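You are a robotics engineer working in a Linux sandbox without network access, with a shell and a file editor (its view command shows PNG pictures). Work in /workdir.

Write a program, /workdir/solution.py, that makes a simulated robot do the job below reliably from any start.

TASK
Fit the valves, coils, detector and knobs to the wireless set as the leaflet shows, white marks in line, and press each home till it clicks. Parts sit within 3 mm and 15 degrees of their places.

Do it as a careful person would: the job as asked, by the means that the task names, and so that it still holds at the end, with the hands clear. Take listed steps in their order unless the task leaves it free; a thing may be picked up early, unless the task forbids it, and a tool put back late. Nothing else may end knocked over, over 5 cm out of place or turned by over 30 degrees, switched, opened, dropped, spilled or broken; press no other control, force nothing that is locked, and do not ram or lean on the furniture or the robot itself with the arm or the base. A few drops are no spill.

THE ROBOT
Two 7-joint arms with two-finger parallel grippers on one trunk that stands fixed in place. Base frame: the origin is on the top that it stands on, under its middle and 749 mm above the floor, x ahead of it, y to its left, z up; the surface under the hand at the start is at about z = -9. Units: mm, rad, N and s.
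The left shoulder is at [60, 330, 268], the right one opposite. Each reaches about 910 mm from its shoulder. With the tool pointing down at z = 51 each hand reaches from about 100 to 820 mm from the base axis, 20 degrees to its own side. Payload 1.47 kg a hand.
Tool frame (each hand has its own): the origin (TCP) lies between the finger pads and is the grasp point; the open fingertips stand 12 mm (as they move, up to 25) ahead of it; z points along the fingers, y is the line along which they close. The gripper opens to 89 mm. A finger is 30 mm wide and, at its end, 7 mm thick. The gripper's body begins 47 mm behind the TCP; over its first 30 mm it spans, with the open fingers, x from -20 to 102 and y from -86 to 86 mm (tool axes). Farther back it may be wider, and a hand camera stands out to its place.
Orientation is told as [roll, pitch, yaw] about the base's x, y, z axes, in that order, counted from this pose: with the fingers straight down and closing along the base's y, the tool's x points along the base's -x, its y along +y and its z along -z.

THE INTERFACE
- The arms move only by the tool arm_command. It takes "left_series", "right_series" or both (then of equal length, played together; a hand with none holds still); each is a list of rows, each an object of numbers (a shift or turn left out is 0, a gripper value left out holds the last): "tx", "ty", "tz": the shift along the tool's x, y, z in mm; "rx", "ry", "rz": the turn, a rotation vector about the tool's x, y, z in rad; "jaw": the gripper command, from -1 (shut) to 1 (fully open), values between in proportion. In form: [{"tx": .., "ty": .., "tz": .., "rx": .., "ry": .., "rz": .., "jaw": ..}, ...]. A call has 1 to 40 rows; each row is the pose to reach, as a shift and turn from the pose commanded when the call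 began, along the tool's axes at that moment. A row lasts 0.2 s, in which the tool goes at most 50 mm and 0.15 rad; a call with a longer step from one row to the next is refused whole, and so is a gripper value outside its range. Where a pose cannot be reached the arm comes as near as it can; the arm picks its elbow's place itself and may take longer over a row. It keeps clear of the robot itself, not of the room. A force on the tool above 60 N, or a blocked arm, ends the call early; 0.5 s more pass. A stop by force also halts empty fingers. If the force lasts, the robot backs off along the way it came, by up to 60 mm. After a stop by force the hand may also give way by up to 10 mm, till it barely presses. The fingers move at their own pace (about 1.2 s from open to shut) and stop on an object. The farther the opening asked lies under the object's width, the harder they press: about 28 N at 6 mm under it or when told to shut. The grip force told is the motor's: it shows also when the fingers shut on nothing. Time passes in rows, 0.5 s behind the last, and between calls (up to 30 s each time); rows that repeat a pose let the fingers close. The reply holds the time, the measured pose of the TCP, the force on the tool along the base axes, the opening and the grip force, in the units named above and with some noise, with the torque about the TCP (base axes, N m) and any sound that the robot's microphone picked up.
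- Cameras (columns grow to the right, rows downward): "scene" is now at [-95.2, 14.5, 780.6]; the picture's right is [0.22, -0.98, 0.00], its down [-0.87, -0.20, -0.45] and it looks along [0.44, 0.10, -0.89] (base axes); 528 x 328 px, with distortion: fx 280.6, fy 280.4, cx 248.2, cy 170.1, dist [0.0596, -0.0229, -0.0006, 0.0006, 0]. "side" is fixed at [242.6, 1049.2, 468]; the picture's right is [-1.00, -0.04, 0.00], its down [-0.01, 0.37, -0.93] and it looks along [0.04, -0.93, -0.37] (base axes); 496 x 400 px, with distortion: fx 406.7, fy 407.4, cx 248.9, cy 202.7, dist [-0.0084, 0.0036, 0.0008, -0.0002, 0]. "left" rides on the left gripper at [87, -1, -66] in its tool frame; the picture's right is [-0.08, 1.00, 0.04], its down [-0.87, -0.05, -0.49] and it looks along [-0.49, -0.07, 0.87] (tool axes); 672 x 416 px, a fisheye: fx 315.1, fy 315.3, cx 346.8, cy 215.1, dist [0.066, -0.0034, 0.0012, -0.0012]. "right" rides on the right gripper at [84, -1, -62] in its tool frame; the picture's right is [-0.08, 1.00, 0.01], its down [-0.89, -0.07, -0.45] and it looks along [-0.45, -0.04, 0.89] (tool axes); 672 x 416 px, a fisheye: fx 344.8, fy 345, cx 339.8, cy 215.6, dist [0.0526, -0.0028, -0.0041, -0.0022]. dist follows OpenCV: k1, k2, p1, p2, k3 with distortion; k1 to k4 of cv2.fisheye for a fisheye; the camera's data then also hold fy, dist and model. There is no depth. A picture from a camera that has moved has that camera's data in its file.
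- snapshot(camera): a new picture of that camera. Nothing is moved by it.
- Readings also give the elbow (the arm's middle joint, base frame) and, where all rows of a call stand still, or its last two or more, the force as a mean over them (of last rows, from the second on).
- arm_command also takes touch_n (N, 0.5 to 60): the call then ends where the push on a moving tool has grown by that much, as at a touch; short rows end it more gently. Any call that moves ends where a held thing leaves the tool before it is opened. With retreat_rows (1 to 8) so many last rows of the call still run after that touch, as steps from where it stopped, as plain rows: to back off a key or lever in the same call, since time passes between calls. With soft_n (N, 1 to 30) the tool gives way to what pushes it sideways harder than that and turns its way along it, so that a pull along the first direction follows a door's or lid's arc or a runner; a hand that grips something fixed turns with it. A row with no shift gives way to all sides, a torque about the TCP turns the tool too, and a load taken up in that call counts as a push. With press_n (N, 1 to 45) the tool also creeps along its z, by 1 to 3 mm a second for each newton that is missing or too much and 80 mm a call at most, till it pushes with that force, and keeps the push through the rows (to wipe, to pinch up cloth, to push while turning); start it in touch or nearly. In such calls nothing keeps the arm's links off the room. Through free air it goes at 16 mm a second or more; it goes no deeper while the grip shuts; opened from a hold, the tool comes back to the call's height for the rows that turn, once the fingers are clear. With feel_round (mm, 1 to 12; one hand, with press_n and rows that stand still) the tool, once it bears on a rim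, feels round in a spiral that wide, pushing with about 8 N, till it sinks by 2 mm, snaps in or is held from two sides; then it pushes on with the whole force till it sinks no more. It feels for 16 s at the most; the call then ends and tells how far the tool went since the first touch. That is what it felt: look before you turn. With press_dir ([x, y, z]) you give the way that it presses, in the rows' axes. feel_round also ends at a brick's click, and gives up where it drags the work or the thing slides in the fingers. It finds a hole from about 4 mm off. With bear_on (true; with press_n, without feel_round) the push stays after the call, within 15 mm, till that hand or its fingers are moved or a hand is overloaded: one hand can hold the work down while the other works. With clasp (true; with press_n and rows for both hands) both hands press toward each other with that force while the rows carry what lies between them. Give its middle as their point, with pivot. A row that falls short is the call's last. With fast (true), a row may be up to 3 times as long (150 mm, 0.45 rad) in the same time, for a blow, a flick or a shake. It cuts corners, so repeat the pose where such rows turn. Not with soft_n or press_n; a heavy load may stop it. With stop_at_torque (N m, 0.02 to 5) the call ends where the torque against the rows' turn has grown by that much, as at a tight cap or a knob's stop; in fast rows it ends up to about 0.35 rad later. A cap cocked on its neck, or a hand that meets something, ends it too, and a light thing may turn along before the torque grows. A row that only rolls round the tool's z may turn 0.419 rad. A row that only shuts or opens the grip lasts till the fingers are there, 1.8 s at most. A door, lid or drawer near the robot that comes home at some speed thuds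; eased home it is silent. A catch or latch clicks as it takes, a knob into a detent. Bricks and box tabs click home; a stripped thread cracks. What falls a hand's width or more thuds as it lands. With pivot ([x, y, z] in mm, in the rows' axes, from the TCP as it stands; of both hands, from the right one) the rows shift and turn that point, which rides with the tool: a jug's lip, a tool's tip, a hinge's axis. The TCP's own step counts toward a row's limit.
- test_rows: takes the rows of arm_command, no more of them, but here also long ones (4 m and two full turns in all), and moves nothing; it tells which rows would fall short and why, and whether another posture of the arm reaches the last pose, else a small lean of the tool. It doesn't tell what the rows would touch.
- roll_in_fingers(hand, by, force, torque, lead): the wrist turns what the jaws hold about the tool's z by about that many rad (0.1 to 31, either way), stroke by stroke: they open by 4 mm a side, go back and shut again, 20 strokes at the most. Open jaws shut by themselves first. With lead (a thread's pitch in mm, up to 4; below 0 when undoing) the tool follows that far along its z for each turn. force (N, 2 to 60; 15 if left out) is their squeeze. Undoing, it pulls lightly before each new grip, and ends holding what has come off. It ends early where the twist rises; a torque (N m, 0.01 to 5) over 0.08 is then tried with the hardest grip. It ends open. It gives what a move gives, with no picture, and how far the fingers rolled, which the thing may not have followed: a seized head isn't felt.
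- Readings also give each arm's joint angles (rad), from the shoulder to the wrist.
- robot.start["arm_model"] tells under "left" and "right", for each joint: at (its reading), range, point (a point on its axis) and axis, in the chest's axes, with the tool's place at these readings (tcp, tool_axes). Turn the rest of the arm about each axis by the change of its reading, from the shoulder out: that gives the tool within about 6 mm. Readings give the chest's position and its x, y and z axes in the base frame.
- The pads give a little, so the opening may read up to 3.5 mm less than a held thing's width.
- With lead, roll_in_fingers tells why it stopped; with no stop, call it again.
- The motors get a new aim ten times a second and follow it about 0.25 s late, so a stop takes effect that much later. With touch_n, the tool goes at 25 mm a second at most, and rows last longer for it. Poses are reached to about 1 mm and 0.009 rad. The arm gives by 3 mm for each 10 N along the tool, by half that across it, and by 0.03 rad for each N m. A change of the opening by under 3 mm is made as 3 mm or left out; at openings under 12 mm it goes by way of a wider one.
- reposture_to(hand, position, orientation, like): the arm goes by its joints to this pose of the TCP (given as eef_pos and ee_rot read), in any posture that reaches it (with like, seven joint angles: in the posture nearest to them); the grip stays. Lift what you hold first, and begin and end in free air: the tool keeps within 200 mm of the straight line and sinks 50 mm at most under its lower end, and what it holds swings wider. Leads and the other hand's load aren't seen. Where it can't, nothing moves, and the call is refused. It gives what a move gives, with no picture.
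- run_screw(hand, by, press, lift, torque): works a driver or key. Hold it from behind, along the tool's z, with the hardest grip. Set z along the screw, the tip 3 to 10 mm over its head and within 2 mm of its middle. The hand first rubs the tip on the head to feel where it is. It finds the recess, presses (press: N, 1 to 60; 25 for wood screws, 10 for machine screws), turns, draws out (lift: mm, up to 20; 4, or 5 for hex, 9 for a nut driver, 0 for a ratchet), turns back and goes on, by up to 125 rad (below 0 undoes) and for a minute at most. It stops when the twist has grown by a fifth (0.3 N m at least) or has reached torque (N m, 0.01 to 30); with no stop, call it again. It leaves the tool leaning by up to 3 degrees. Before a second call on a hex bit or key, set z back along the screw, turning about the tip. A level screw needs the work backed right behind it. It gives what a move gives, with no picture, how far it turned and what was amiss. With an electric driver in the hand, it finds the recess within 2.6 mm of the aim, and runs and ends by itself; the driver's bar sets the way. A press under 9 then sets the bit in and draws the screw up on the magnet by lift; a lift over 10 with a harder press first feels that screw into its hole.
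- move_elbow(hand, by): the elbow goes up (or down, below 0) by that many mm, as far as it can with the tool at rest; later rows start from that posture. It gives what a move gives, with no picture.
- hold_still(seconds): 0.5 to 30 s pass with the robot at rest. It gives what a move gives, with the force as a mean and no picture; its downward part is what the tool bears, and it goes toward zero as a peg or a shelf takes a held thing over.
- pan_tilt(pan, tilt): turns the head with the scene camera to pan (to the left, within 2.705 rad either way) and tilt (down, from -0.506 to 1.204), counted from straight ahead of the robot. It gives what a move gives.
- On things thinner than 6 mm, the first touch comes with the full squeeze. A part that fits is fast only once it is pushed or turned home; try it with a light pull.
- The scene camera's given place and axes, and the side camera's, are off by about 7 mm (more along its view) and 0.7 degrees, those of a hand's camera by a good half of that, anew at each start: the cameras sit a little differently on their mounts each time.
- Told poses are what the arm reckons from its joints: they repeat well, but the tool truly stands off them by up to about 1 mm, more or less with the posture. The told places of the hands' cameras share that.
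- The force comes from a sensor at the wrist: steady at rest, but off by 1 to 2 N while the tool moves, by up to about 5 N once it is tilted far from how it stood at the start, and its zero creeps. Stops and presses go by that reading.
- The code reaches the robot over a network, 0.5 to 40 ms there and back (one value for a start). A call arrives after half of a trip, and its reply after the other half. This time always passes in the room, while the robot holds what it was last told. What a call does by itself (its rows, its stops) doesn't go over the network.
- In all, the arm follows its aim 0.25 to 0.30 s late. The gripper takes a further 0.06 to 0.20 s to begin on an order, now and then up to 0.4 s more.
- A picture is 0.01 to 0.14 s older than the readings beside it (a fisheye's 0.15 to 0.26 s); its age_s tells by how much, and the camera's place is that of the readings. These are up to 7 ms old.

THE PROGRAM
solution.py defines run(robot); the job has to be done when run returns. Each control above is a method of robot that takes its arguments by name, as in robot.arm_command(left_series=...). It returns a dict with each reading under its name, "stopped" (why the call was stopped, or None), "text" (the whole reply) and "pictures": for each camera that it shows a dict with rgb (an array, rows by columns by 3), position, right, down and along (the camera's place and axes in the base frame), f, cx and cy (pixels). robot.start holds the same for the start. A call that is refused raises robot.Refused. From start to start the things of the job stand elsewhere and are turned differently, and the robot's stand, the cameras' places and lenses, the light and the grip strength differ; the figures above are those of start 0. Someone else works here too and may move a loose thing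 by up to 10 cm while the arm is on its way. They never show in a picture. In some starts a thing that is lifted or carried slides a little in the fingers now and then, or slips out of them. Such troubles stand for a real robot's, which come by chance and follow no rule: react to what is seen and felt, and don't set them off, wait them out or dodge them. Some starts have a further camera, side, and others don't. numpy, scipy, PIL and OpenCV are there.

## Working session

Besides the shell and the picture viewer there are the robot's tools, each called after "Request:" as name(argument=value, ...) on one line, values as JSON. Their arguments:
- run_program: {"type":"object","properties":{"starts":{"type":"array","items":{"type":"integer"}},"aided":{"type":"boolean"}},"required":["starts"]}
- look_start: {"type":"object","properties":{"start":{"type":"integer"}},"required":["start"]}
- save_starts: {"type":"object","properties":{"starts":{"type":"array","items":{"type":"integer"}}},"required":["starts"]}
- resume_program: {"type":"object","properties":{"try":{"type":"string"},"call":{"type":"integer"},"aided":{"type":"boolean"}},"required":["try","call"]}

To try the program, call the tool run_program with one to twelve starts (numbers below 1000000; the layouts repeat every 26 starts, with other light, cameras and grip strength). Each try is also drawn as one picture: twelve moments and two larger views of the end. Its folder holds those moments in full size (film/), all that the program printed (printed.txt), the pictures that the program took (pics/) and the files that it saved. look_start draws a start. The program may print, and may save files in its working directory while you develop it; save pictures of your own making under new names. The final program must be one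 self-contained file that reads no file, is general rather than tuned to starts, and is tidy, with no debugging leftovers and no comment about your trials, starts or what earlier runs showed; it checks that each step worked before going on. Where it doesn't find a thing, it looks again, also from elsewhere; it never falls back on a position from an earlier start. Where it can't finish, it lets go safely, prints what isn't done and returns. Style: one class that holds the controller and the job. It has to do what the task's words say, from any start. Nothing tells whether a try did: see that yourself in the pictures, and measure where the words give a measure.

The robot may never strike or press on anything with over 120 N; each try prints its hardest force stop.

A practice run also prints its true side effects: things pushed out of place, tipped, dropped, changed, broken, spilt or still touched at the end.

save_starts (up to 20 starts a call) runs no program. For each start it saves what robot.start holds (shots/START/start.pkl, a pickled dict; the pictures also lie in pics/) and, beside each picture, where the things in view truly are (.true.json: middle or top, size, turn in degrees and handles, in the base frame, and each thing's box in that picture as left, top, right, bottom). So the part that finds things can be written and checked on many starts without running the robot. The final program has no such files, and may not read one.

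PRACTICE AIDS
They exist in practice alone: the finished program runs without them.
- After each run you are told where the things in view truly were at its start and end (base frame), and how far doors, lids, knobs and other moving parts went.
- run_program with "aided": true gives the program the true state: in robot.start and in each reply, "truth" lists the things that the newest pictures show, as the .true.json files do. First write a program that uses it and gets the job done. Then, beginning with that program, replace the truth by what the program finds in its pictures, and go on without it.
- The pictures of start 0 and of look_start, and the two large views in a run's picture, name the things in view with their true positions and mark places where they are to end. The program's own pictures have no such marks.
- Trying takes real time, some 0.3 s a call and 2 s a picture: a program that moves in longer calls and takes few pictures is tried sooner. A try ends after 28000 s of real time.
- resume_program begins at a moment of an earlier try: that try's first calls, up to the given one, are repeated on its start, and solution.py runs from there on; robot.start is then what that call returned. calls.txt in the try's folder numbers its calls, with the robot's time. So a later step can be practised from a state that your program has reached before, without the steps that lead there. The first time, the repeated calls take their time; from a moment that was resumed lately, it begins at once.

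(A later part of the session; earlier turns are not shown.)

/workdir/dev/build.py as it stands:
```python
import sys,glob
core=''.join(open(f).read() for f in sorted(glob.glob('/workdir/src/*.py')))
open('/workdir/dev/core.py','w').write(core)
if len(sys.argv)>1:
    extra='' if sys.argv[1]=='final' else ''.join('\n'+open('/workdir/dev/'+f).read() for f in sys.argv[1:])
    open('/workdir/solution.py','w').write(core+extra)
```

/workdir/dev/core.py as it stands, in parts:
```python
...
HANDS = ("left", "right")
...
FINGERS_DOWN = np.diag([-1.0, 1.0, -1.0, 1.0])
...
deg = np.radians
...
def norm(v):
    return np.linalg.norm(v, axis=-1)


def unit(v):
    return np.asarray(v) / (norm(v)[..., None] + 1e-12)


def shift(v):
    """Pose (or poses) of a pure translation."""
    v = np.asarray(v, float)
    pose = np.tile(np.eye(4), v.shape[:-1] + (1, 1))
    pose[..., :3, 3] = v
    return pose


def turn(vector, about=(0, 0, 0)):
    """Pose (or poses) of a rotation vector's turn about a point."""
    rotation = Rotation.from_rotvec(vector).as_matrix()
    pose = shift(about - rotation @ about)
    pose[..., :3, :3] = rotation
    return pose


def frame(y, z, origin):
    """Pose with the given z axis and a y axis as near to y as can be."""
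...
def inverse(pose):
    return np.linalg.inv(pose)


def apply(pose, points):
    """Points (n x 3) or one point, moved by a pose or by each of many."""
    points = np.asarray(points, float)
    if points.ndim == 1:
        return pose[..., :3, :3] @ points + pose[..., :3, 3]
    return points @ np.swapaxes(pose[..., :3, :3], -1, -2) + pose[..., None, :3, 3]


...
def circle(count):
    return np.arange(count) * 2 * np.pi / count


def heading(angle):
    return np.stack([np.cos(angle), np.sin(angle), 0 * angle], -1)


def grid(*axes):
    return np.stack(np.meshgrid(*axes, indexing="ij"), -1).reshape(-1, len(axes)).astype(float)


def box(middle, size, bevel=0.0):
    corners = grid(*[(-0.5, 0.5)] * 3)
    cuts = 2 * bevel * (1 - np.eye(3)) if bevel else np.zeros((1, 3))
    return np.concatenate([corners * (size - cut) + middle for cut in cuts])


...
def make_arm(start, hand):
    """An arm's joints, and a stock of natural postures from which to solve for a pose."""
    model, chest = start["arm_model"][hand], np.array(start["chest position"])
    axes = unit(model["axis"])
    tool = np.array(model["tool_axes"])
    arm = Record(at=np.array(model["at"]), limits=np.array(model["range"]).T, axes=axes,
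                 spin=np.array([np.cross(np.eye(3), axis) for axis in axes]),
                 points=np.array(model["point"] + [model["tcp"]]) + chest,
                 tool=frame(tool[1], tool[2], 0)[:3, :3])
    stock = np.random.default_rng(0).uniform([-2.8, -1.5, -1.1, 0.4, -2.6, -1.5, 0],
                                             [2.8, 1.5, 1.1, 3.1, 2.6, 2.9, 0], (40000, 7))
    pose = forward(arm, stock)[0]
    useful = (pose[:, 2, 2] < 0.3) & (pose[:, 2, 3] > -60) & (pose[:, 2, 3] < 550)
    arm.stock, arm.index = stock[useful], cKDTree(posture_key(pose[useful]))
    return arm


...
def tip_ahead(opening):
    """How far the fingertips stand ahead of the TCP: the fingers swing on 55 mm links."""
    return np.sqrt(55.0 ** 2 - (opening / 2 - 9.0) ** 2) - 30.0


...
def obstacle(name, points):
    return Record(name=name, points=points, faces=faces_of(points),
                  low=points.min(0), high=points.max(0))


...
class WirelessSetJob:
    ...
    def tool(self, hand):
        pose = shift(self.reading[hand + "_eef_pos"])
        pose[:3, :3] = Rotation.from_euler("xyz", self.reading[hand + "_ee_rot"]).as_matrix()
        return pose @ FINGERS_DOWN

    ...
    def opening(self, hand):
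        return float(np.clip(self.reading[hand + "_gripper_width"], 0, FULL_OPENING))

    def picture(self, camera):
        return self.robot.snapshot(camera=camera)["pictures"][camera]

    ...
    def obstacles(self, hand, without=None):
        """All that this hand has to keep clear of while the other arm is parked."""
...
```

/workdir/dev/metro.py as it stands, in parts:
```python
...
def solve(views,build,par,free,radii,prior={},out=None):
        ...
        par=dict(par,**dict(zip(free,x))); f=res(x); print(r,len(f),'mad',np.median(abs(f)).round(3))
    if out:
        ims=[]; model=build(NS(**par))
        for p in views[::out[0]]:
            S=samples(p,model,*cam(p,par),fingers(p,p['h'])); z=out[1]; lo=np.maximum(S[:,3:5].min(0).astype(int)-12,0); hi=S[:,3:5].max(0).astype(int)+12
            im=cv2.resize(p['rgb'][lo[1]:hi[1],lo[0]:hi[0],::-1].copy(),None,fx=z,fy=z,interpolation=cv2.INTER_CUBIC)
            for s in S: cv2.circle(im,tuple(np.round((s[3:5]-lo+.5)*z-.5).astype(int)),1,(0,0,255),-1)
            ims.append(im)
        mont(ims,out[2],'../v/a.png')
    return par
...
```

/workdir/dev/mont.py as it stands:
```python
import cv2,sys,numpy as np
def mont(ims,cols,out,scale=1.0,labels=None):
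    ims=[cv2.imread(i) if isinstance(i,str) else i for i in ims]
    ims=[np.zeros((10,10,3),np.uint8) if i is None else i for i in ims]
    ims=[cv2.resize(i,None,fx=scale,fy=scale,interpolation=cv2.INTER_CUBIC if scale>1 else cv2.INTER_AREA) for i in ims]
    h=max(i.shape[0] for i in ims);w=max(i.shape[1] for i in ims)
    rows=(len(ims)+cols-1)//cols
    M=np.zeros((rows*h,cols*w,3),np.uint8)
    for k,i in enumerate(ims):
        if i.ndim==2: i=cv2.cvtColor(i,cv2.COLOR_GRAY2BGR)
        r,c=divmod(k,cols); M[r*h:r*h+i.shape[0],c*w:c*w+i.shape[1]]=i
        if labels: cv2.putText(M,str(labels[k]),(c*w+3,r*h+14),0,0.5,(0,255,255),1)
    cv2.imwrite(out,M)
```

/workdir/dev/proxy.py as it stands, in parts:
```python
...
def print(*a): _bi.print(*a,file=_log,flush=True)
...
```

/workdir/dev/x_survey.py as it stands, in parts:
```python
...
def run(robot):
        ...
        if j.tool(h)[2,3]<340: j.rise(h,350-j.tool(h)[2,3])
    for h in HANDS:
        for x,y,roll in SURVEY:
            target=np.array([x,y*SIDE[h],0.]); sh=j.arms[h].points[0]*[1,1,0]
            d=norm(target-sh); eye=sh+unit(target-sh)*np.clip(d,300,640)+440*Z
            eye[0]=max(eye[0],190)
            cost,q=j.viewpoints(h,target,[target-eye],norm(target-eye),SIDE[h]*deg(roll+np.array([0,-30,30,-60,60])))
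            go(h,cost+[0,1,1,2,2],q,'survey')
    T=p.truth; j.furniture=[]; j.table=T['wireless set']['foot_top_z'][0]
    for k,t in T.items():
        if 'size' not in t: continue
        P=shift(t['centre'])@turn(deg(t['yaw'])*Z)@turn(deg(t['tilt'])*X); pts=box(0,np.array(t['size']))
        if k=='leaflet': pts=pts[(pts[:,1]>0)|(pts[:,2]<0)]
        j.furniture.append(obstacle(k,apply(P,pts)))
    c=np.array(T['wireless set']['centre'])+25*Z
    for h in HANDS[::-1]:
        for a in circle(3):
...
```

Request:
run_program(starts=[118,119,120,121,122,123,124,125,126,127,114,129], aided=true)

```text
start 118: the program ran to its end; ended at 130 s after 108 calls; force stops 0; side effects: none; picture: runs/010_start118/film.png
truly, at the start (base frame, mm): wireless set middle [307.0, 75.0, 39.0], turned 79.0 degrees; green valve middle [459.0, -74.0, 14.0], turned -11.0 degrees; red valve middle [418.0, -186.0, 14.0], turned -103.0 degrees; blue valve middle [289.0, -363.0, 14.0], turned -161.0 degrees; yellow valve middle [106.0, -101.0, 13.0], turned 141.0 degrees; orange coil middle [419.0, 470.0, 5.0], turned 30.0 degrees; purple coil middle [494.0, 220.0, 5.0], turned 103.0 degrees; crystal detector middle [272.0, 385.0, 6.0], turned 52.0 degrees; tuning knob middle [195.0, 430.0, 9.0], turned 3.0 degrees; small knob middle [92.0, 166.0, 9.0], turned 138.0 degrees; tuning knob middle [571.0, 411.0, 9.0], turned -174.0 degrees; leaflet middle [628.0, 0.0, 137.0], turned -104.0 degrees; coil block middle [406.0, 313.0, 7.0], turned -95.0 degrees; valve block middle [258.0, -210.0, 3.0], turned -86.0 degrees
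truly, at the end (base frame, mm): wireless set middle [307.0, 75.0, 39.0], turned 79.0 degrees; green valve middle [459.0, -74.0, 14.0], turned -11.0 degrees; red valve middle [418.0, -186.0, 14.0], turned -103.0 degrees; blue valve middle [289.0, -363.0, 14.0], turned -161.0 degrees; yellow valve middle [106.0, -101.0, 13.0], turned 141.0 degrees; orange coil middle [419.0, 470.0, 5.0], turned 30.0 degrees; purple coil middle [494.0, 220.0, 5.0], turned 103.0 degrees; crystal detector middle [272.0, 385.0, 6.0], turned 52.0 degrees; tuning knob middle [195.0, 430.0, 9.0], turned 3.0 degrees; small knob middle [92.0, 166.0, 9.0], turned 138.0 degrees; tuning knob middle [571.0, 411.0, 9.0], turned -174.0 degrees; coil block middle [406.0, 313.0, 7.0], turned -95.0 degrees; leaflet middle [628.0, 0.0, 137.0], turned -104.0 degrees
real 136 sim 130.1 things 14

start 119: the program ran to its end; ended at 131 s after 114 calls; force stops 0; side effects: none; picture: runs/010_start119/film.png
truly, at the start (base frame, mm): wireless set middle [331.0, 19.0, 40.0], turned -84.0 degrees; green valve middle [159.0, -103.0, 15.0], turned 77.0 degrees; red valve middle [484.0, -10.0, 15.0], turned -24.0 degrees; blue valve middle [260.0, -257.0, 15.0], turned 41.0 degrees; yellow valve middle [166.0, -277.0, 15.0], turned -156.0 degrees; orange coil middle [295.0, 455.0, 7.0], turned 86.0 degrees; purple coil middle [450.0, 463.0, 7.0], turned -145.0 degrees; crystal detector middle [171.0, -10.0, 8.0], turned -100.0 degrees; tuning knob middle [70.0, 70.0, 11.0], turned 122.0 degrees; small knob middle [452.0, 307.0, 11.0], turned 143.0 degrees; tuning knob middle [96.0, 218.0, 11.0], turned 151.0 degrees; leaflet middle [646.0, 35.0, 138.0], turned -81.0 degrees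; coil block middle [337.0, 292.0, 9.0], turned -92.0 degrees; valve block middle [385.0, -262.0, 5.0], turned 95.0 degrees
truly, at the end (base frame, mm): wireless set middle [331.0, 19.0, 40.0], turned -84.0 degrees; green valve middle [159.0, -103.0, 15.0], turned 77.0 degrees; red valve middle [484.0, -10.0, 15.0], turned -24.0 degrees; blue valve middle [260.0, -257.0, 15.0], turned 41.0 degrees; yellow valve middle [166.0, -277.0, 15.0], turned -156.0 degrees; orange coil middle [295.0, 455.0, 7.0], turned 86.0 degrees; purple coil middle [450.0, 463.0, 7.0], turned -145.0 degrees; crystal detector middle [171.0, -10.0, 8.0], turned -100.0 degrees; tuning knob middle [70.0, 70.0, 11.0], turned 122.0 degrees; small knob middle [452.0, 307.0, 11.0], turned 143.0 degrees; tuning knob middle [96.0, 218.0, 11.0], turned 151.0 degrees; coil block middle [337.0, 292.0, 9.0], turned -92.0 degrees
set the right arm finds no way to its goal
real 136 sim 131.0 things 14

start 120: the program ran to its end; ended at 123 s after 107 calls; force stops 0; side effects: none; picture: runs/010_start120/film.png
truly, at the start (base frame, mm): 
truly, at the end (base frame, mm): 
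real 130 sim 123.0 things 13

start 121: the program ran to its end; ended at 129 s after 108 calls; force stops 0; side effects: none; picture: runs/010_start121/film.png
truly, at the start (base frame, mm): wireless set middle [332.0, -179.0, 40.0], turned -51.0 degrees; green valve middle [610.0, -299.0, 14.0], turned 126.0 degrees; red valve middle [411.0, -560.0, 14.0], turned 21.0 degrees; blue valve middle [300.0, -437.0, 14.0], turned -139.0 degrees; yellow valve middle [561.0, -520.0, 14.0], turned 153.0 degrees; orange coil middle [122.0, -40.0, 5.0], turned -117.0 degrees; purple coil middle [47.0, 107.0, 5.0], turned -76.0 degrees; crystal detector middle [94.0, -189.0, 6.0], turned -82.0 degrees; tuning knob middle [134.0, 213.0, 9.0], turned -25.0 degrees; small knob middle [429.0, -97.0, 9.0], turned 58.0 degrees; tuning knob middle [249.0, 215.0, 9.0], turned -43.0 degrees; valve block middle [502.0, -388.0, 2.0], turned -52.0 degrees; leaflet middle [568.0, 26.0, 138.0], turned -48.0 degrees; coil block middle [188.0, 60.0, 7.0], turned -46.0 degrees
truly, at the end (base frame, mm): wireless set middle [332.0, -179.0, 40.0], turned -51.0 degrees; green valve middle [610.0, -299.0, 14.0], turned 126.0 degrees; red valve middle [411.0, -560.0, 14.0], turned 21.0 degrees; blue valve middle [300.0, -437.0, 14.0], turned -139.0 degrees; yellow valve middle [561.0, -520.0, 14.0], turned 153.0 degrees; orange coil middle [122.0, -40.0, 5.0], turned -117.0 degrees; purple coil middle [47.0, 107.0, 5.0], turned -76.0 degrees; crystal detector middle [94.0, -189.0, 6.0], turned -82.0 degrees; tuning knob middle [134.0, 213.0, 9.0], turned -25.0 degrees; small knob middle [429.0, -97.0, 9.0], turned 58.0 degrees; tuning knob middle [249.0, 215.0, 9.0], turned -43.0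 degrees; coil block middle [188.0, 60.0, 7.0], turned -46.0 degrees; leaflet middle [568.0, 26.0, 138.0], turned -48.0 degrees
purple coil the left arm finds no way to its goal
real 127 sim 128.6 things 14

start 122: the program ran to its end; ended at 132 s after 107 calls; force stops 0; side effects: none; picture: runs/010_start122/film.png
truly, at the start (base frame, mm): wireless set middle [307.0, 5.0, 40.0], turned 79.0 degrees; green valve middle [314.0, -368.0, 20.0], turned -88.0 degrees; red valve middle [141.0, -185.0, 14.0], turned 88.0 degrees; blue valve middle [473.0, -180.0, 14.0], turned -119.0 degrees; yellow valve middle [494.0, -293.0, 14.0], turned 42.0 degrees; orange coil middle [430.0, 416.0, 6.0], turned -176.0 degrees; purple coil middle [496.0, -17.0, 7.0], turned 47.0 degrees; crystal detector middle [231.0, 282.0, 7.0], turned -78.0 degrees; tuning knob middle [572.0, 346.0, 10.0], turned -110.0 degrees; small knob middle [535.0, 231.0, 10.0], turned -29.0 degrees; tuning knob middle [303.0, 500.0, 10.0], turned 23.0 degrees; coil block middle [418.0, 260.0, 8.0], turned -84.0 degrees; valve block middle [333.0, -276.0, 4.0], turned -104.0 degrees; leaflet middle [674.0, -43.0, 125.0], turned -91.0 degrees
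truly, at the end (base frame, mm): wireless set middle [307.0, 5.0, 40.0], turned 79.0 degrees; green valve middle [314.0, -368.0, 20.0], turned -88.0 degrees; red valve middle [141.0, -185.0, 14.0], turned 88.0 degrees; blue valve middle [473.0, -180.0, 14.0], turned -119.0 degrees; yellow valve middle [494.0, -293.0, 14.0], turned 42.0 degrees; orange coil middle [430.0, 416.0, 6.0], turned -176.0 degrees; purple coil middle [496.0, -17.0, 7.0], turned 47.0 degrees; crystal detector middle [231.0, 282.0, 7.0], turned -78.0 degrees; tuning knob middle [572.0, 346.0, 10.0], turned -110.0 degrees; small knob middle [535.0, 231.0, 10.0], turned -29.0 degrees; tuning knob middle [303.0, 500.0, 10.0], turned 23.0 degrees; coil block middle [418.0, 260.0, 8.0], turned -84.0 degrees
real 130 sim 131.6 things 14

start 123: the program ran to its end; ended at 126 s after 106 calls; force stops 0; side effects: none; picture: runs/010_start123/film.png
truly, at the start (base frame, mm): wireless set middle [223.0, -38.0, 35.0], turned -104.0 degrees; green valve middle [456.0, -63.0, 12.0], turned -17.0 degrees; red valve middle [426.0, -262.0, 17.0], turned 29.0 degrees; blue valve middle [173.0, -399.0, 12.0], turned 92.0 degrees; yellow valve middle [563.0, -210.0, 12.0], turned -45.0 degrees; orange coil middle [422.0, 201.0, 5.0], turned -16.0 degrees; purple coil middle [419.0, 51.0, 5.0], turned -111.0 degrees; crystal detector middle [83.0, 221.0, 5.0], turned -5.0 degrees; tuning knob middle [410.0, 335.0, 8.0], turned -176.0 degrees; small knob middle [148.0, 304.0, 8.0], turned 72.0 degrees; tuning knob middle [304.0, 348.0, 8.0], turned 72.0 degrees; coil block middle [309.0, 235.0, 6.0], turned -53.0 degrees; leaflet middle [597.0, 59.0, 130.0], turned -81.0 degrees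; valve block middle [348.0, -316.0, 2.0], turned -76.0 degrees
truly, at the end (base frame, mm): wireless set middle [223.0, -38.0, 35.0], turned -104.0 degrees; green valve middle [456.0, -63.0, 12.0], turned -17.0 degrees; red valve middle [426.0, -262.0, 17.0], turned 29.0 degrees; blue valve middle [173.0, -399.0, 12.0], turned 92.0 degrees; yellow valve middle [563.0, -210.0, 12.0], turned -45.0 degrees; orange coil middle [422.0, 201.0, 5.0], turned -16.0 degrees; purple coil middle [419.0, 51.0, 5.0], turned -111.0 degrees; crystal detector middle [83.0, 221.0, 5.0], turned -5.0 degrees; tuning knob middle [410.0, 335.0, 8.0], turned -176.0 degrees; small knob middle [148.0, 304.0, 8.0], turned 72.0 degrees; tuning knob middle [304.0, 348.0, 8.0], turned 72.0 degrees; coil block middle [309.0, 235.0, 6.0], turned -53.0 degrees; leaflet middle [597.0, 59.0, 130.0], turned -81.0 degrees
real 129 sim 126.0 things 14

start 124: the program ran to its end; ended at 131 s after 110 calls; force stops 0; side effects: none; picture: runs/010_start124/film.png
truly, at the start (base frame, mm): wireless set middle [384.0, -34.0, 37.0], turned 99.0 degrees; green valve middle [266.0, -419.0, 12.0], turned -141.0 degrees; red valve middle [464.0, -436.0, 12.0], turned 41.0 degrees; blue valve middle [122.0, -148.0, 12.0], turned 94.0 degrees; yellow valve middle [168.0, -216.0, 12.0], turned 105.0 degrees; orange coil middle [279.0, 429.0, 4.0], turned -152.0 degrees; purple coil middle [87.0, 104.0, 4.0], turned 136.0 degrees; crystal detector middle [282.0, 321.0, 5.0], turned -2.0 degrees; tuning knob middle [186.0, 417.0, 8.0], turned -150.0 degrees; small knob middle [425.0, 272.0, 8.0], turned -18.0 degrees; tuning knob middle [377.0, 348.0, 8.0], turned 171.0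 degrees; leaflet middle [612.0, 17.0, 119.0], turned -85.0 degrees; valve block middle [380.0, -318.0, 2.0], turned -100.0 degrees; coil block middle [292.0, 231.0, 6.0], turned -83.0 degrees
truly, at the end (base frame, mm): wireless set middle [384.0, -34.0, 37.0], turned 99.0 degrees; green valve middle [266.0, -419.0, 12.0], turned -141.0 degrees; red valve middle [464.0, -436.0, 12.0], turned 41.0 degrees; blue valve middle [122.0, -148.0, 12.0], turned 94.0 degrees; yellow valve middle [168.0, -216.0, 12.0], turned 105.0 degrees; orange coil middle [279.0, 429.0, 4.0], turned -152.0 degrees; purple coil middle [87.0, 104.0, 4.0], turned 136.0 degrees; crystal detector middle [282.0, 321.0, 5.0], turned -2.0 degrees; tuning knob middle [186.0, 417.0, 8.0], turned -150.0 degrees; small knob middle [425.0, 272.0, 8.0], turned -18.0 degrees; tuning knob middle [377.0, 348.0, 8.0], turned 171.0 degrees; coil block middle [292.0, 231.0, 6.0], turned -83.0 degrees; leaflet middle [612.0, 17.0, 119.0], turned -85.0 degrees
real 132 sim 131.2 things 14

start 125: the program ran to its end; ended at 135 s after 109 calls; force stops 0; side effects: none; picture: runs/010_start125/film.png
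truly, at the start (base frame, mm): wireless set middle [201.0, -62.0, 43.0], turned -87.0 degrees; green valve middle [376.0, -162.0, 16.0], turned -10.0 degrees; red valve middle [395.0, -25.0, 16.0], turned 134.0 degrees; blue valve middle [472.0, -273.0, 16.0], turned -30.0 degrees; yellow valve middle [229.0, -481.0, 16.0], turned 68.0 degrees; orange coil middle [374.0, 303.0, 8.0], turned 82.0 degrees; purple coil middle [96.0, 213.0, 8.0], turned -139.0 degrees; crystal detector middle [422.0, 173.0, 8.0], turned 124.0 degrees; tuning knob middle [202.0, 313.0, 11.0], turned 105.0 degrees; small knob middle [341.0, 122.0, 11.0], turned 150.0 degrees; tuning knob middle [261.0, 441.0, 11.0], turned -120.0 degrees; coil block middle [283.0, 209.0, 41.0], turned 97.0 degrees; leaflet middle [612.0, -60.0, 123.0], turned -87.0 degrees; valve block middle [324.0, -335.0, 5.0], turned -82.0 degrees
truly, at the end (base frame, mm): wireless set middle [201.0, -62.0, 43.0], turned -87.0 degrees; green valve middle [376.0, -162.0, 16.0], turned -10.0 degrees; red valve middle [395.0, -25.0, 16.0], turned 134.0 degrees; blue valve middle [472.0, -273.0, 16.0], turned -30.0 degrees; yellow valve middle [229.0, -481.0, 16.0], turned 68.0 degrees; orange coil middle [374.0, 303.0, 8.0], turned 82.0 degrees; purple coil middle [96.0, 213.0, 8.0], turned -139.0 degrees; crystal detector middle [422.0, 173.0, 8.0], turned 124.0 degrees; tuning knob middle [202.0, 313.0, 11.0], turned 105.0 degrees; small knob middle [341.0, 122.0, 11.0], turned 150.0 degrees; tuning knob middle [261.0, 441.0, 11.0], turned -120.0 degrees; coil block middle [283.0, 209.0, 41.0], turned 97.0 degrees
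real 138 sim 134.8 things 14

start 126: the program ran to its end; ended at 129 s after 110 calls; force stops 0; side effects: none; picture: runs/010_start126/film.png
truly, at the start (base frame, mm): wireless set middle [276.0, -97.0, 38.0], turned -94.0 degrees; green valve middle [434.0, -396.0, 12.0], turned -35.0 degrees; red valve middle [438.0, -271.0, 12.0], turned -58.0 degrees; blue valve middle [39.0, -432.0, 12.0], turned 117.0 degrees; yellow valve middle [277.0, -518.0, 12.0], turned -44.0 degrees; orange coil middle [477.0, 268.0, 3.0], turned -99.0 degrees; purple coil middle [112.0, -123.0, 3.0], turned -90.0 degrees; crystal detector middle [424.0, 365.0, 4.0], turned 107.0 degrees; tuning knob middle [102.0, 114.0, 7.0], turned 140.0 degrees; small knob middle [349.0, 293.0, 7.0], turned 100.0 degrees; tuning knob middle [180.0, 211.0, 7.0], turned 177.0 degrees; leaflet middle [612.0, -68.0, 136.0], turned -95.0 degrees; valve block middle [284.0, -391.0, 0.0], turned -93.0 degrees; coil block middle [325.0, 153.0, 5.0], turned -93.0 degrees
truly, at the end (base frame, mm): wireless set middle [276.0, -97.0, 38.0], turned -94.0 degrees; green valve middle [434.0, -396.0, 12.0], turned -35.0 degrees; red valve middle [438.0, -271.0, 12.0], turned -58.0 degrees; blue valve middle [39.0, -432.0, 12.0], turned 117.0 degrees; yellow valve middle [277.0, -518.0, 12.0], turned -44.0 degrees; orange coil middle [477.0, 268.0, 3.0], turned -99.0 degrees; purple coil middle [112.0, -123.0, 3.0], turned -90.0 degrees; crystal detector middle [424.0, 365.0, 4.0], turned 107.0 degrees; tuning knob middle [102.0, 114.0, 7.0], turned 140.0 degrees; small knob middle [349.0, 293.0, 7.0], turned 100.0 degrees; tuning knob middle [180.0, 211.0, 7.0], turned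 177.0 degrees; coil block middle [325.0, 153.0, 5.0], turned -93.0 degrees
real 135 sim 129.2 things 14

start 127: the program ran to its end; ended at 134 s after 111 calls; force stops 0; side effects: none; picture: runs/010_start127/film.png
truly, at the start (base frame, mm): 
truly, at the end (base frame, mm): wireless set middle [324.0, -45.0, 35.0], turned -91.0 degrees; green valve middle [384.0, -428.0, 11.0], turned -86.0 degrees; red valve middle [492.0, -79.0, 11.0], turned -97.0 degrees; blue valve middle [47.0, -134.0, 11.0], turned 119.0 degrees; yellow valve middle [468.0, -305.0, 11.0], turned 24.0 degrees; orange coil middle [135.0, 2.0, 3.0], turned -94.0 degrees; purple coil middle [512.0, 122.0, 3.0], turned -154.0 degrees; crystal detector middle [117.0, 148.0, 3.0], turned 98.0 degrees; tuning knob middle [523.0, 229.0, 6.0], turned 117.0 degrees; small knob middle [208.0, 310.0, 6.0], turned -49.0 degrees; tuning knob middle [338.0, 352.0, 6.0], turned -50.0 degrees; coil block middle [378.0, 207.0, 33.0], turned 79.0 degrees
real 131 sim 133.7 things 13

start 114: the program ran to its end; ended at 124 s after 105 calls; force stops 0; side effects: none; picture: runs/010_start114/film.png
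truly, at the start (base frame, mm): wireless set middle [518.0, -201.0, 37.0], turned -134.0 degrees; green valve middle [878.0, 95.0, 11.0], turned 99.0 degrees; red valve middle [770.0, -184.0, 11.0], turned 110.0 degrees; blue valve middle [917.0, -240.0, 11.0], turned -145.0 degrees; yellow valve middle [694.0, 72.0, 11.0], turned -167.0 degrees; orange coil middle [547.0, 104.0, 3.0], turned 85.0 degrees; purple coil middle [235.0, -161.0, 3.0], turned 35.0 degrees; crystal detector middle [213.0, -52.0, 3.0], turned 170.0 degrees; tuning knob middle [132.0, -227.0, 6.0], turned 58.0 degrees; small knob middle [165.0, 163.0, 6.0], turned 7.0 degrees; tuning knob middle [154.0, 73.0, 6.0], turned -21.0 degrees; coil block middle [309.0, 4.0, 4.0], turned -4.0 degrees; leaflet middle [668.0, 259.0, 128.0], turned -2.0 degrees
truly, at the end (base frame, mm): wireless set middle [518.0, -201.0, 37.0], turned -134.0 degrees; green valve middle [878.0, 95.0, 11.0], turned 99.0 degrees; red valve middle [770.0, -184.0, 11.0], turned 110.0 degrees; blue valve middle [917.0, -240.0, 11.0], turned -145.0 degrees; yellow valve middle [694.0, 72.0, 11.0], turned -167.0 degrees; orange coil middle [547.0, 104.0, 3.0], turned 85.0 degrees; purple coil middle [235.0, -161.0, 3.0], turned 35.0 degrees; crystal detector middle [213.0, -52.0, 3.0], turned 170.0 degrees; tuning knob middle [132.0, -227.0, 6.0], turned 58.0 degrees; small knob middle [165.0, 163.0, 6.0], turned 7.0 degrees; tuning knob middle [154.0, 73.0, 6.0], turned -21.0 degrees; coil block middle [309.0, 4.0, 4.0], turned -4.0 degrees
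no view set
real 127 sim 124.4 things 14

start 129: the program ran to its end; ended at 132 s after 114 calls; force stops 0; side effects: none; picture: runs/010_start129/film.png
truly, at the start (base frame, mm): wireless set middle [349.0, 70.0, 40.0], turned 90.0 degrees; green valve middle [160.0, -189.0, 15.0], turned -137.0 degrees; red valve middle [430.0, -376.0, 14.0], turned 180.0 degrees; blue valve middle [127.0, -61.0, 15.0], turned -130.0 degrees; yellow valve middle [231.0, -365.0, 14.0], turned -70.0 degrees; orange coil middle [507.0, 365.0, 6.0], turned 125.0 degrees; purple coil middle [194.0, 120.0, 6.0], turned 88.0 degrees; crystal detector middle [200.0, 295.0, 6.0], turned -152.0 degrees; tuning knob middle [386.0, 526.0, 10.0], turned -71.0 degrees; small knob middle [473.0, 189.0, 10.0], turned 22.0 degrees; tuning knob middle [368.0, 436.0, 10.0], turned -92.0 degrees; leaflet middle [610.0, -1.0, 127.0], turned -89.0 degrees; valve block middle [327.0, -224.0, 3.0], turned -91.0 degrees; coil block middle [361.0, 320.0, 39.0], turned -91.0 degrees
truly, at the end (base frame, mm): wireless set middle [349.0, 70.0, 40.0], turned 90.0 degrees; green valve middle [160.0, -189.0, 15.0], turned -137.0 degrees; red valve middle [430.0, -376.0, 14.0], turned 180.0 degrees; blue valve middle [127.0, -61.0, 15.0], turned -130.0 degrees; yellow valve middle [231.0, -365.0, 14.0], turned -70.0 degrees; orange coil middle [507.0, 365.0, 6.0], turned 125.0 degrees; purple coil middle [194.0, 120.0, 6.0], turned 88.0 degrees; crystal detector middle [200.0, 295.0, 6.0], turned -152.0 degrees; tuning knob middle [386.0, 526.0, 10.0], turned -71.0 degrees; small knob middle [473.0, 189.0, 10.0], turned 22.0 degrees; tuning knob middle [368.0, 436.0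, 10.0], turned -92.0 degrees; coil block middle [361.0, 320.0, 39.0], turned -91.0 degrees
real 130 sim 131.6 things 14
```

```bash
cd /workdir
grep -B3 -A3 -h "no way" runs/010_start119/log.txt runs/010_start121/log.txt | cut -c1-330
cat > src/b2_vision.py <<'EOF'
# ---------------------------------------------------------------- seeing

def camera_pose(picture):
    return frame(picture["down"], picture["along"], picture["position"])


def make_view(picture, hand, tool, opening, mount):
    rgb = cv2.GaussianBlur(np.asarray(picture["rgb"], np.float32), (0, 0), 0.6)
    return Record(hand=hand, tool=tool, camera=tool @ mount, rgb=rgb, cast=np.zeros(3),
                  focal=np.array([picture["f"], picture["fy"]]),
                  centre=np.array([picture["cx"], picture["cy"]]),
                  bend=np.r_[picture["dist"][::-1], 1],
                  fingers=[obstacle(hand, apply(tool, points)) for points in finger_shapes(opening)])


def project(view, points):
    """Pixels of points in a fisheye view."""
    local = (points - view.camera[:3, 3]) @ view.camera[:3, :3]
    off_axis = np.hypot(local[..., 0], local[..., 1]) + 1e-9
    angle = np.minimum(np.arctan2(off_axis, local[..., 2]), 1.4)
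    bent = angle * np.polyval(view.bend, angle ** 2)
    return local[..., :2] * (bent / off_axis)[..., None] * view.focal + view.centre


def in_frame(view, pixels, border=4):
    inside = (pixels > border) & (pixels < np.array(view.rgb.shape[1::-1]) - 1 - border)
    return inside.all(-1) & (norm((pixels - view.centre) / view.focal) < 1.02)


def sample(image, pixels):
    """An image's values at a two-dimensional array of pixels."""
    return cv2.remap(image, pixels.astype(np.float32), None, cv2.INTER_LINEAR,
                     borderMode=cv2.BORDER_REPLICATE)


def tone(rgb):
    """Lightness and two colour contrasts, in which exposure and colour cast are mere offsets."""
    return np.log(np.asarray(rgb, np.float32) + 10) @ TONE_AXES.T


TONE_AXES = np.float32([[0.3, 0.3, 0.3], [0.9, -0.9, 0], [0.5, 0.5, -1]])


def finger_shapes(opening):
    half, tip = opening / 2, tip_ahead(opening)
    for side in (-1, 1):
        yield np.r_[box((0, side * (half + 3.5), tip), (32, 9, 2)),
                    box((0, side * (half + 8), tip - 40), (34, 18, 2))]
        yield box((0, side * (half + 22), tip - 58), (36, 46, 38))


def uncovered(view, obstacles, margin):
    """A mask of the pixels that show neither the fingers nor any of the obstacles."""
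    mask = np.ones(view.rgb.shape[:2], np.float32)
    for thing in view.fingers + obstacles:
        corners = thing.points[ConvexHull(thing.points).simplices]
        edges = np.linspace(corners, np.roll(corners, -1, 1), 6, axis=2)
        for facet in project(view, edges.reshape(len(corners), -1, 3)).round().astype(np.int32):
            cv2.fillPoly(mask, [facet], 0)
    return cv2.erode(mask, np.ones((2 * margin + 1,) * 2))


def plan_view(views, low, high, height, pitch, obstacles=()):
    """The tones of a level plane, each spot from the views that look most steeply down on it."""
    axes = [np.arange(low[i], high[i], pitch) for i in (0, 1)]
    points = grid(*axes, [height]).reshape(len(axes[0]), -1, 3)
    layers, worth = [], []
    for view in views:
        pixels = project(view, points)
        seen = in_frame(view, pixels) * sample(uncovered(view, list(obstacles), 3), pixels)
        central = 1 - 0.3 * norm((pixels - view.centre) / view.focal) ** 2
        layers.append(tone(sample(view.rgb, pixels)) - view.cast)
        worth.append(seen * central * unit(view.camera[:3, 3] - points)[..., 2] ** 2)
    layers, worth = np.float32(layers), np.float32(worth)
    return Record(points=points, pitch=pitch, layers=layers, worth=worth, tones=fused(layers, worth))


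def fused(layers, worth):
    """For each spot the median of its three best layers, or the best if there are fewer."""
    order = np.argsort(-worth, 0)[:3]
    order = np.where(np.take_along_axis(worth, order, 0) > 0.3, order, order[0])
    return np.median(np.take_along_axis(layers, order[..., None], 0), 0)


def even_out(views, plan):
    """Finds the casts that make the views agree where they overlap."""
    rows, differences = [np.ones(len(views))], [np.zeros(3)]
    for i, j in itertools.combinations(range(len(views)), 2):
        both = (plan.worth[i] > 0.3) & (plan.worth[j] > 0.3)
        if both.sum() > 50:
            rows.append(np.sqrt(both.sum()) * np.subtract(*np.eye(len(views))[[i, j]]))
            differences.append(rows[-1][i] * np.median((plan.layers[i] - plan.layers[j])[both], 0))
    for view, cast in zip(views, np.linalg.lstsq(rows, differences, rcond=None)[0]):
        view.cast = view.cast + cast


EOF
cat > src/d_const.py <<'EOF'
PARKED = np.array([-1.45, -0.25, 0.0, 1.8, 0.0, 1.6, 0.0])


EOF
cat > dev/data.py <<'EOF'
import pickle,glob,sys,time,os
from core import *
from mont import mont
np.set_printoptions(precision=2,suppress=True,linewidth=200)
SURVEYS=sorted(glob.glob('/workdir/runs/009_*')+glob.glob('/workdir/runs/010_*'),key=lambda r:r[-3:])
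def calls(run):
    f=open(run+'/calls.pk','rb')
    while True:
        try: yield pickle.load(f)
        except Exception: return
def tool_of(r,h):
    P=shift(r[h+'_eef_pos']); P[:3,:3]=Rotation.from_euler('xyz',r[h+'_ee_rot']).as_matrix(); return P@FINGERS_DOWN
def load(run):
    V=[];T={};mount={}
    for i,(n,kw,r) in enumerate(calls(run)):
        if n=='tag': V[-1].tag=r; continue
        if not isinstance(r,dict): continue
        if n=='start': start=r
        for t in r.get('truth') or []:
            k=t['name']
            if k=='tuning knob' and k in T and norm(np.subtract(T[k]['centre'],t['centre']))>25: k+='2'
            T[k]=t
        if 'left_eef_pos' in r: last=r
        if n=='snapshot' and kw['camera'] in HANDS:
            h=kw['camera']; p=dict(r['pictures'][h]); p['rgb']=cv2.imdecode(p['rgb'],1); t=tool_of(last,h)
            mount.setdefault(h,inverse(t)@camera_pose(p))
            v=make_view(p,h,camera_pose(p)@inverse(mount[h]),last[h+'_gripper_width'],mount[h]); v.tag=None; v.n=i; v.reading=last; V.append(v)
    return Record(views=V,truth=T,mount=mount,start=start)
def untone(t,gain=1):
    return np.clip(np.exp(t@np.linalg.inv(TONE_AXES).T)*gain-10,0,255).astype(np.uint8)[...,::-1]
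def true_pose(t): return shift(t['centre'])@turn(deg(t['yaw'])*Z)@turn(deg(t['tilt'])*X)
def true_deck(T):
    t=T['wireless set']; s=t['size'][0]/350
    return shift([*t['centre'][:2],t['foot_top_z'][0]+66.3*s])@turn(deg(t['yaw'])*Z),s
EOF
cat > dev/t1.py <<'EOF'
from data import *
ims=[];C={}
for run in SURVEYS:
    D=load(run); V=[v for v in D.views if v.tag=='survey']; t0=time.time()
    even_out(V,plan_view(V,(0,-700),(900,700),0,15))
    deck,s=true_deck(D.truth)
    P=plan_view(V,(-20,-760),(1020,760),deck[2,3]+5,3)
    def at(P,p): i=((p[:2]-P.points[0,0,:2])/P.pitch).round().astype(int); return P.tones[i[0],i[1]]
    w=at(P,apply(deck,np.array([-56,-36,0])*s)); put=lambda k,c:C.setdefault(k,[]).append(c-w)
    put('deck',at(P,apply(deck,np.array([-90,5,0])*s))); put('s_purple',at(P,apply(deck,np.array([-125,-36,0])*s))); put('s_orange',at(P,apply(deck,np.array([-125,44,0])*s)))
    for c,x in zip(('red','yellow','green','blue'),(-56,6,68,130)): put('s_'+c,np.mean([at(P,apply(deck,(np.array([x,44,0])+21.5*heading(a))*s)) for a in circle(12)],0))
    P=plan_view(V,(-20,-760),(1020,760),deck[2,3]-66.3*s+14,3)
    put('table',np.median([at(P,apply(deck,heading(a)*[260,170,0])) for a in circle(40)],0))
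    for k,t in D.truth.items():
        o={'valve':[0,0,-27],'coil':[t['size'][0]/2-6,0,12],'detector':[0,0,-4],'knob':[0,-8,0],'block':[0,0,0]}.get(k.split()[-1])
        if o: put(k,at(P,apply(true_pose(t),o)))
        if 'valve'==k.split()[-1]: put('glass',at(P,apply(true_pose(t),[0,0,12])))
    ims.append(untone(P.tones-w,215)[::-1,::-1].copy())
print(time.time()-t0)
for k,c in C.items(): print(k.ljust(18),np.median(c,0),np.std(c,0),untone(np.median(c,0),210)[::-1])
mont(ims[:12],4,'../v/a.png',.9,[r[-3:] for r in SURVEYS])
EOF
python3 dev/build.py; cd dev; python3 t1.py
```

```text
  #60 go r t75.7 p[281.0, -35.5, 217.6] F[0.1, -0.1, -0.3] w88.9 g0.0 {'seconds': 0.5} 
  #61 go snap right
set right 0.4578549247597913 [ 1.61  0.37 -0.3   1.7  -0.41  1.53  1.3 ]
  #62 go/travel/swing REFUSED it found no way there; nothing moved
  #63 travel/rise/move r t76.7 p[280.4, -35.9, 257.3] F[0.2, -0.1, -0.6] w88.9 g0.1  
  #64 go/travel/swing REFUSED it found no way there; nothing moved
  #65 travel/rise/move r t77.6 p[281.0, -36.0, 297.7] F[0.0, -0.2, -0.5] w88.9 g0.1  
  #66 go/travel/swing r t79.5 p[272.2, 93.3, 245.8] F[-0.8, -1.0, 0.5] w88.9 g0.1  
  #67 go/travel/move r t80.4 p[272.4, 92.4, 220.5] F[-0.7, -0.8, 0.5] w88.9 g0.0  right hand out of reach, approached as far as the arm can: row 2 (row 2: the arm would meet the other arm; short by 15.0 mm and 0.0 rad)
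set the right arm finds no way to its goal
green valve right 0.34258978705663606 [ 1.07 -0.21  0.1   2.52  0.06  1.17  1.89]
  #68 go/travel/swing r t82.3 p[161.2, -65.7, 132.5] F[-0.8, 0.0, 0.1] w88.9 g0.0  
  #69 go r t83.3 p[161.3, -65.5, 132.5] F[-0.7, 0.0, 0.1] w88.9 g0.1 {'seconds': 0.5} 
--
  #100 go l t121.2 p[351.9, -119.1, 216.9] F[-0.1, 0.0, 0.1] w88.9 g0.0 {'seconds': 0.5} 
  #101 go snap left
purple coil left 0.6197904400921668 [ 2.39 -0.37  0.31  2.94 -0.55  1.13  2.02]
purple coil the left arm finds no way to its goal
tuning knob left 0.3730961034023047 [ 1.51 -0.72  0.1   2.96 -0.16  1.28  1.49]
  #102 go/travel/swing l t123.4 p[102.4, 185.1, 159.9] F[-0.1, 0.4, 0.1] w88.9 g0.1   cpu 0.5
  #103 go/travel/move l t124.4 p[102.4, 184.8, 119.8] F[0.2, 0.5, 0.0] w88.9 g0.1  
1.1212177276611328
deck               [-0.93  0.   -0.03] [0.13 0.02 0.03] [63 63 66]
s_purple           [-0.61  0.36 -0.54] [0.06 0.06 0.05] [ 99  62 142]
s_orange           [-0.59  0.48  0.96] [0.08 0.06 0.24] [185 105  47]
s_red              [-0.89  0.38  0.19] [0.1  0.12 0.1 ] [92 56 58]
s_yellow           [-0.67  0.09  0.46] [0.08 0.03 0.15] [111  99  63]
s_green            [-0.89 -0.23  0.05] [0.08 0.09 0.04] [59 79 65]
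s_blue             [-0.83 -0.13 -0.37] [0.09 0.05 0.1 ] [58 69 96]
table              [-0.4   0.03  0.12] [0.08 0.03 0.04] [133 128 114]
green valve        [-0.92 -0.72  0.07] [0.13 0.19 0.1 ] [ 42 105  62]
glass              [-0.69  0.01  0.01] [0.11 0.09 0.12] [88 86 86]
red valve          [-0.92  0.92  0.54] [0.15 0.22 0.24] [141  44  42]
blue valve         [-0.78 -0.33 -0.85] [0.12 0.18 0.3 ] [ 45  69 145]
yellow valve       [-0.57  0.13  1.21] [0.13 0.05 0.3 ] [169 144  39]
orange coil        [-0.8   0.44  0.62] [0.13 0.06 0.22] [124  72  46]
purple coil        [-0.93  0.25 -0.4 ] [0.11 0.05 0.05] [65 46 87]
crystal detector   [-1.17  0.01 -0.01] [0.19 0.03 0.04] [47 46 47]
tuning knob        [-1.19  0.01 -0.02] [0.19 0.03 0.03] [46 45 47]
small knob         [-0.94  0.28  0.35] [0.16 0.08 0.1 ] [86 61 48]
coil block         [-0.5   0.18  0.42] [0.14 0.02 0.08] [143 115  80]
valve block        [-0.45  0.17  0.41] [0.08 0.02 0.08] [150 123  86]
```

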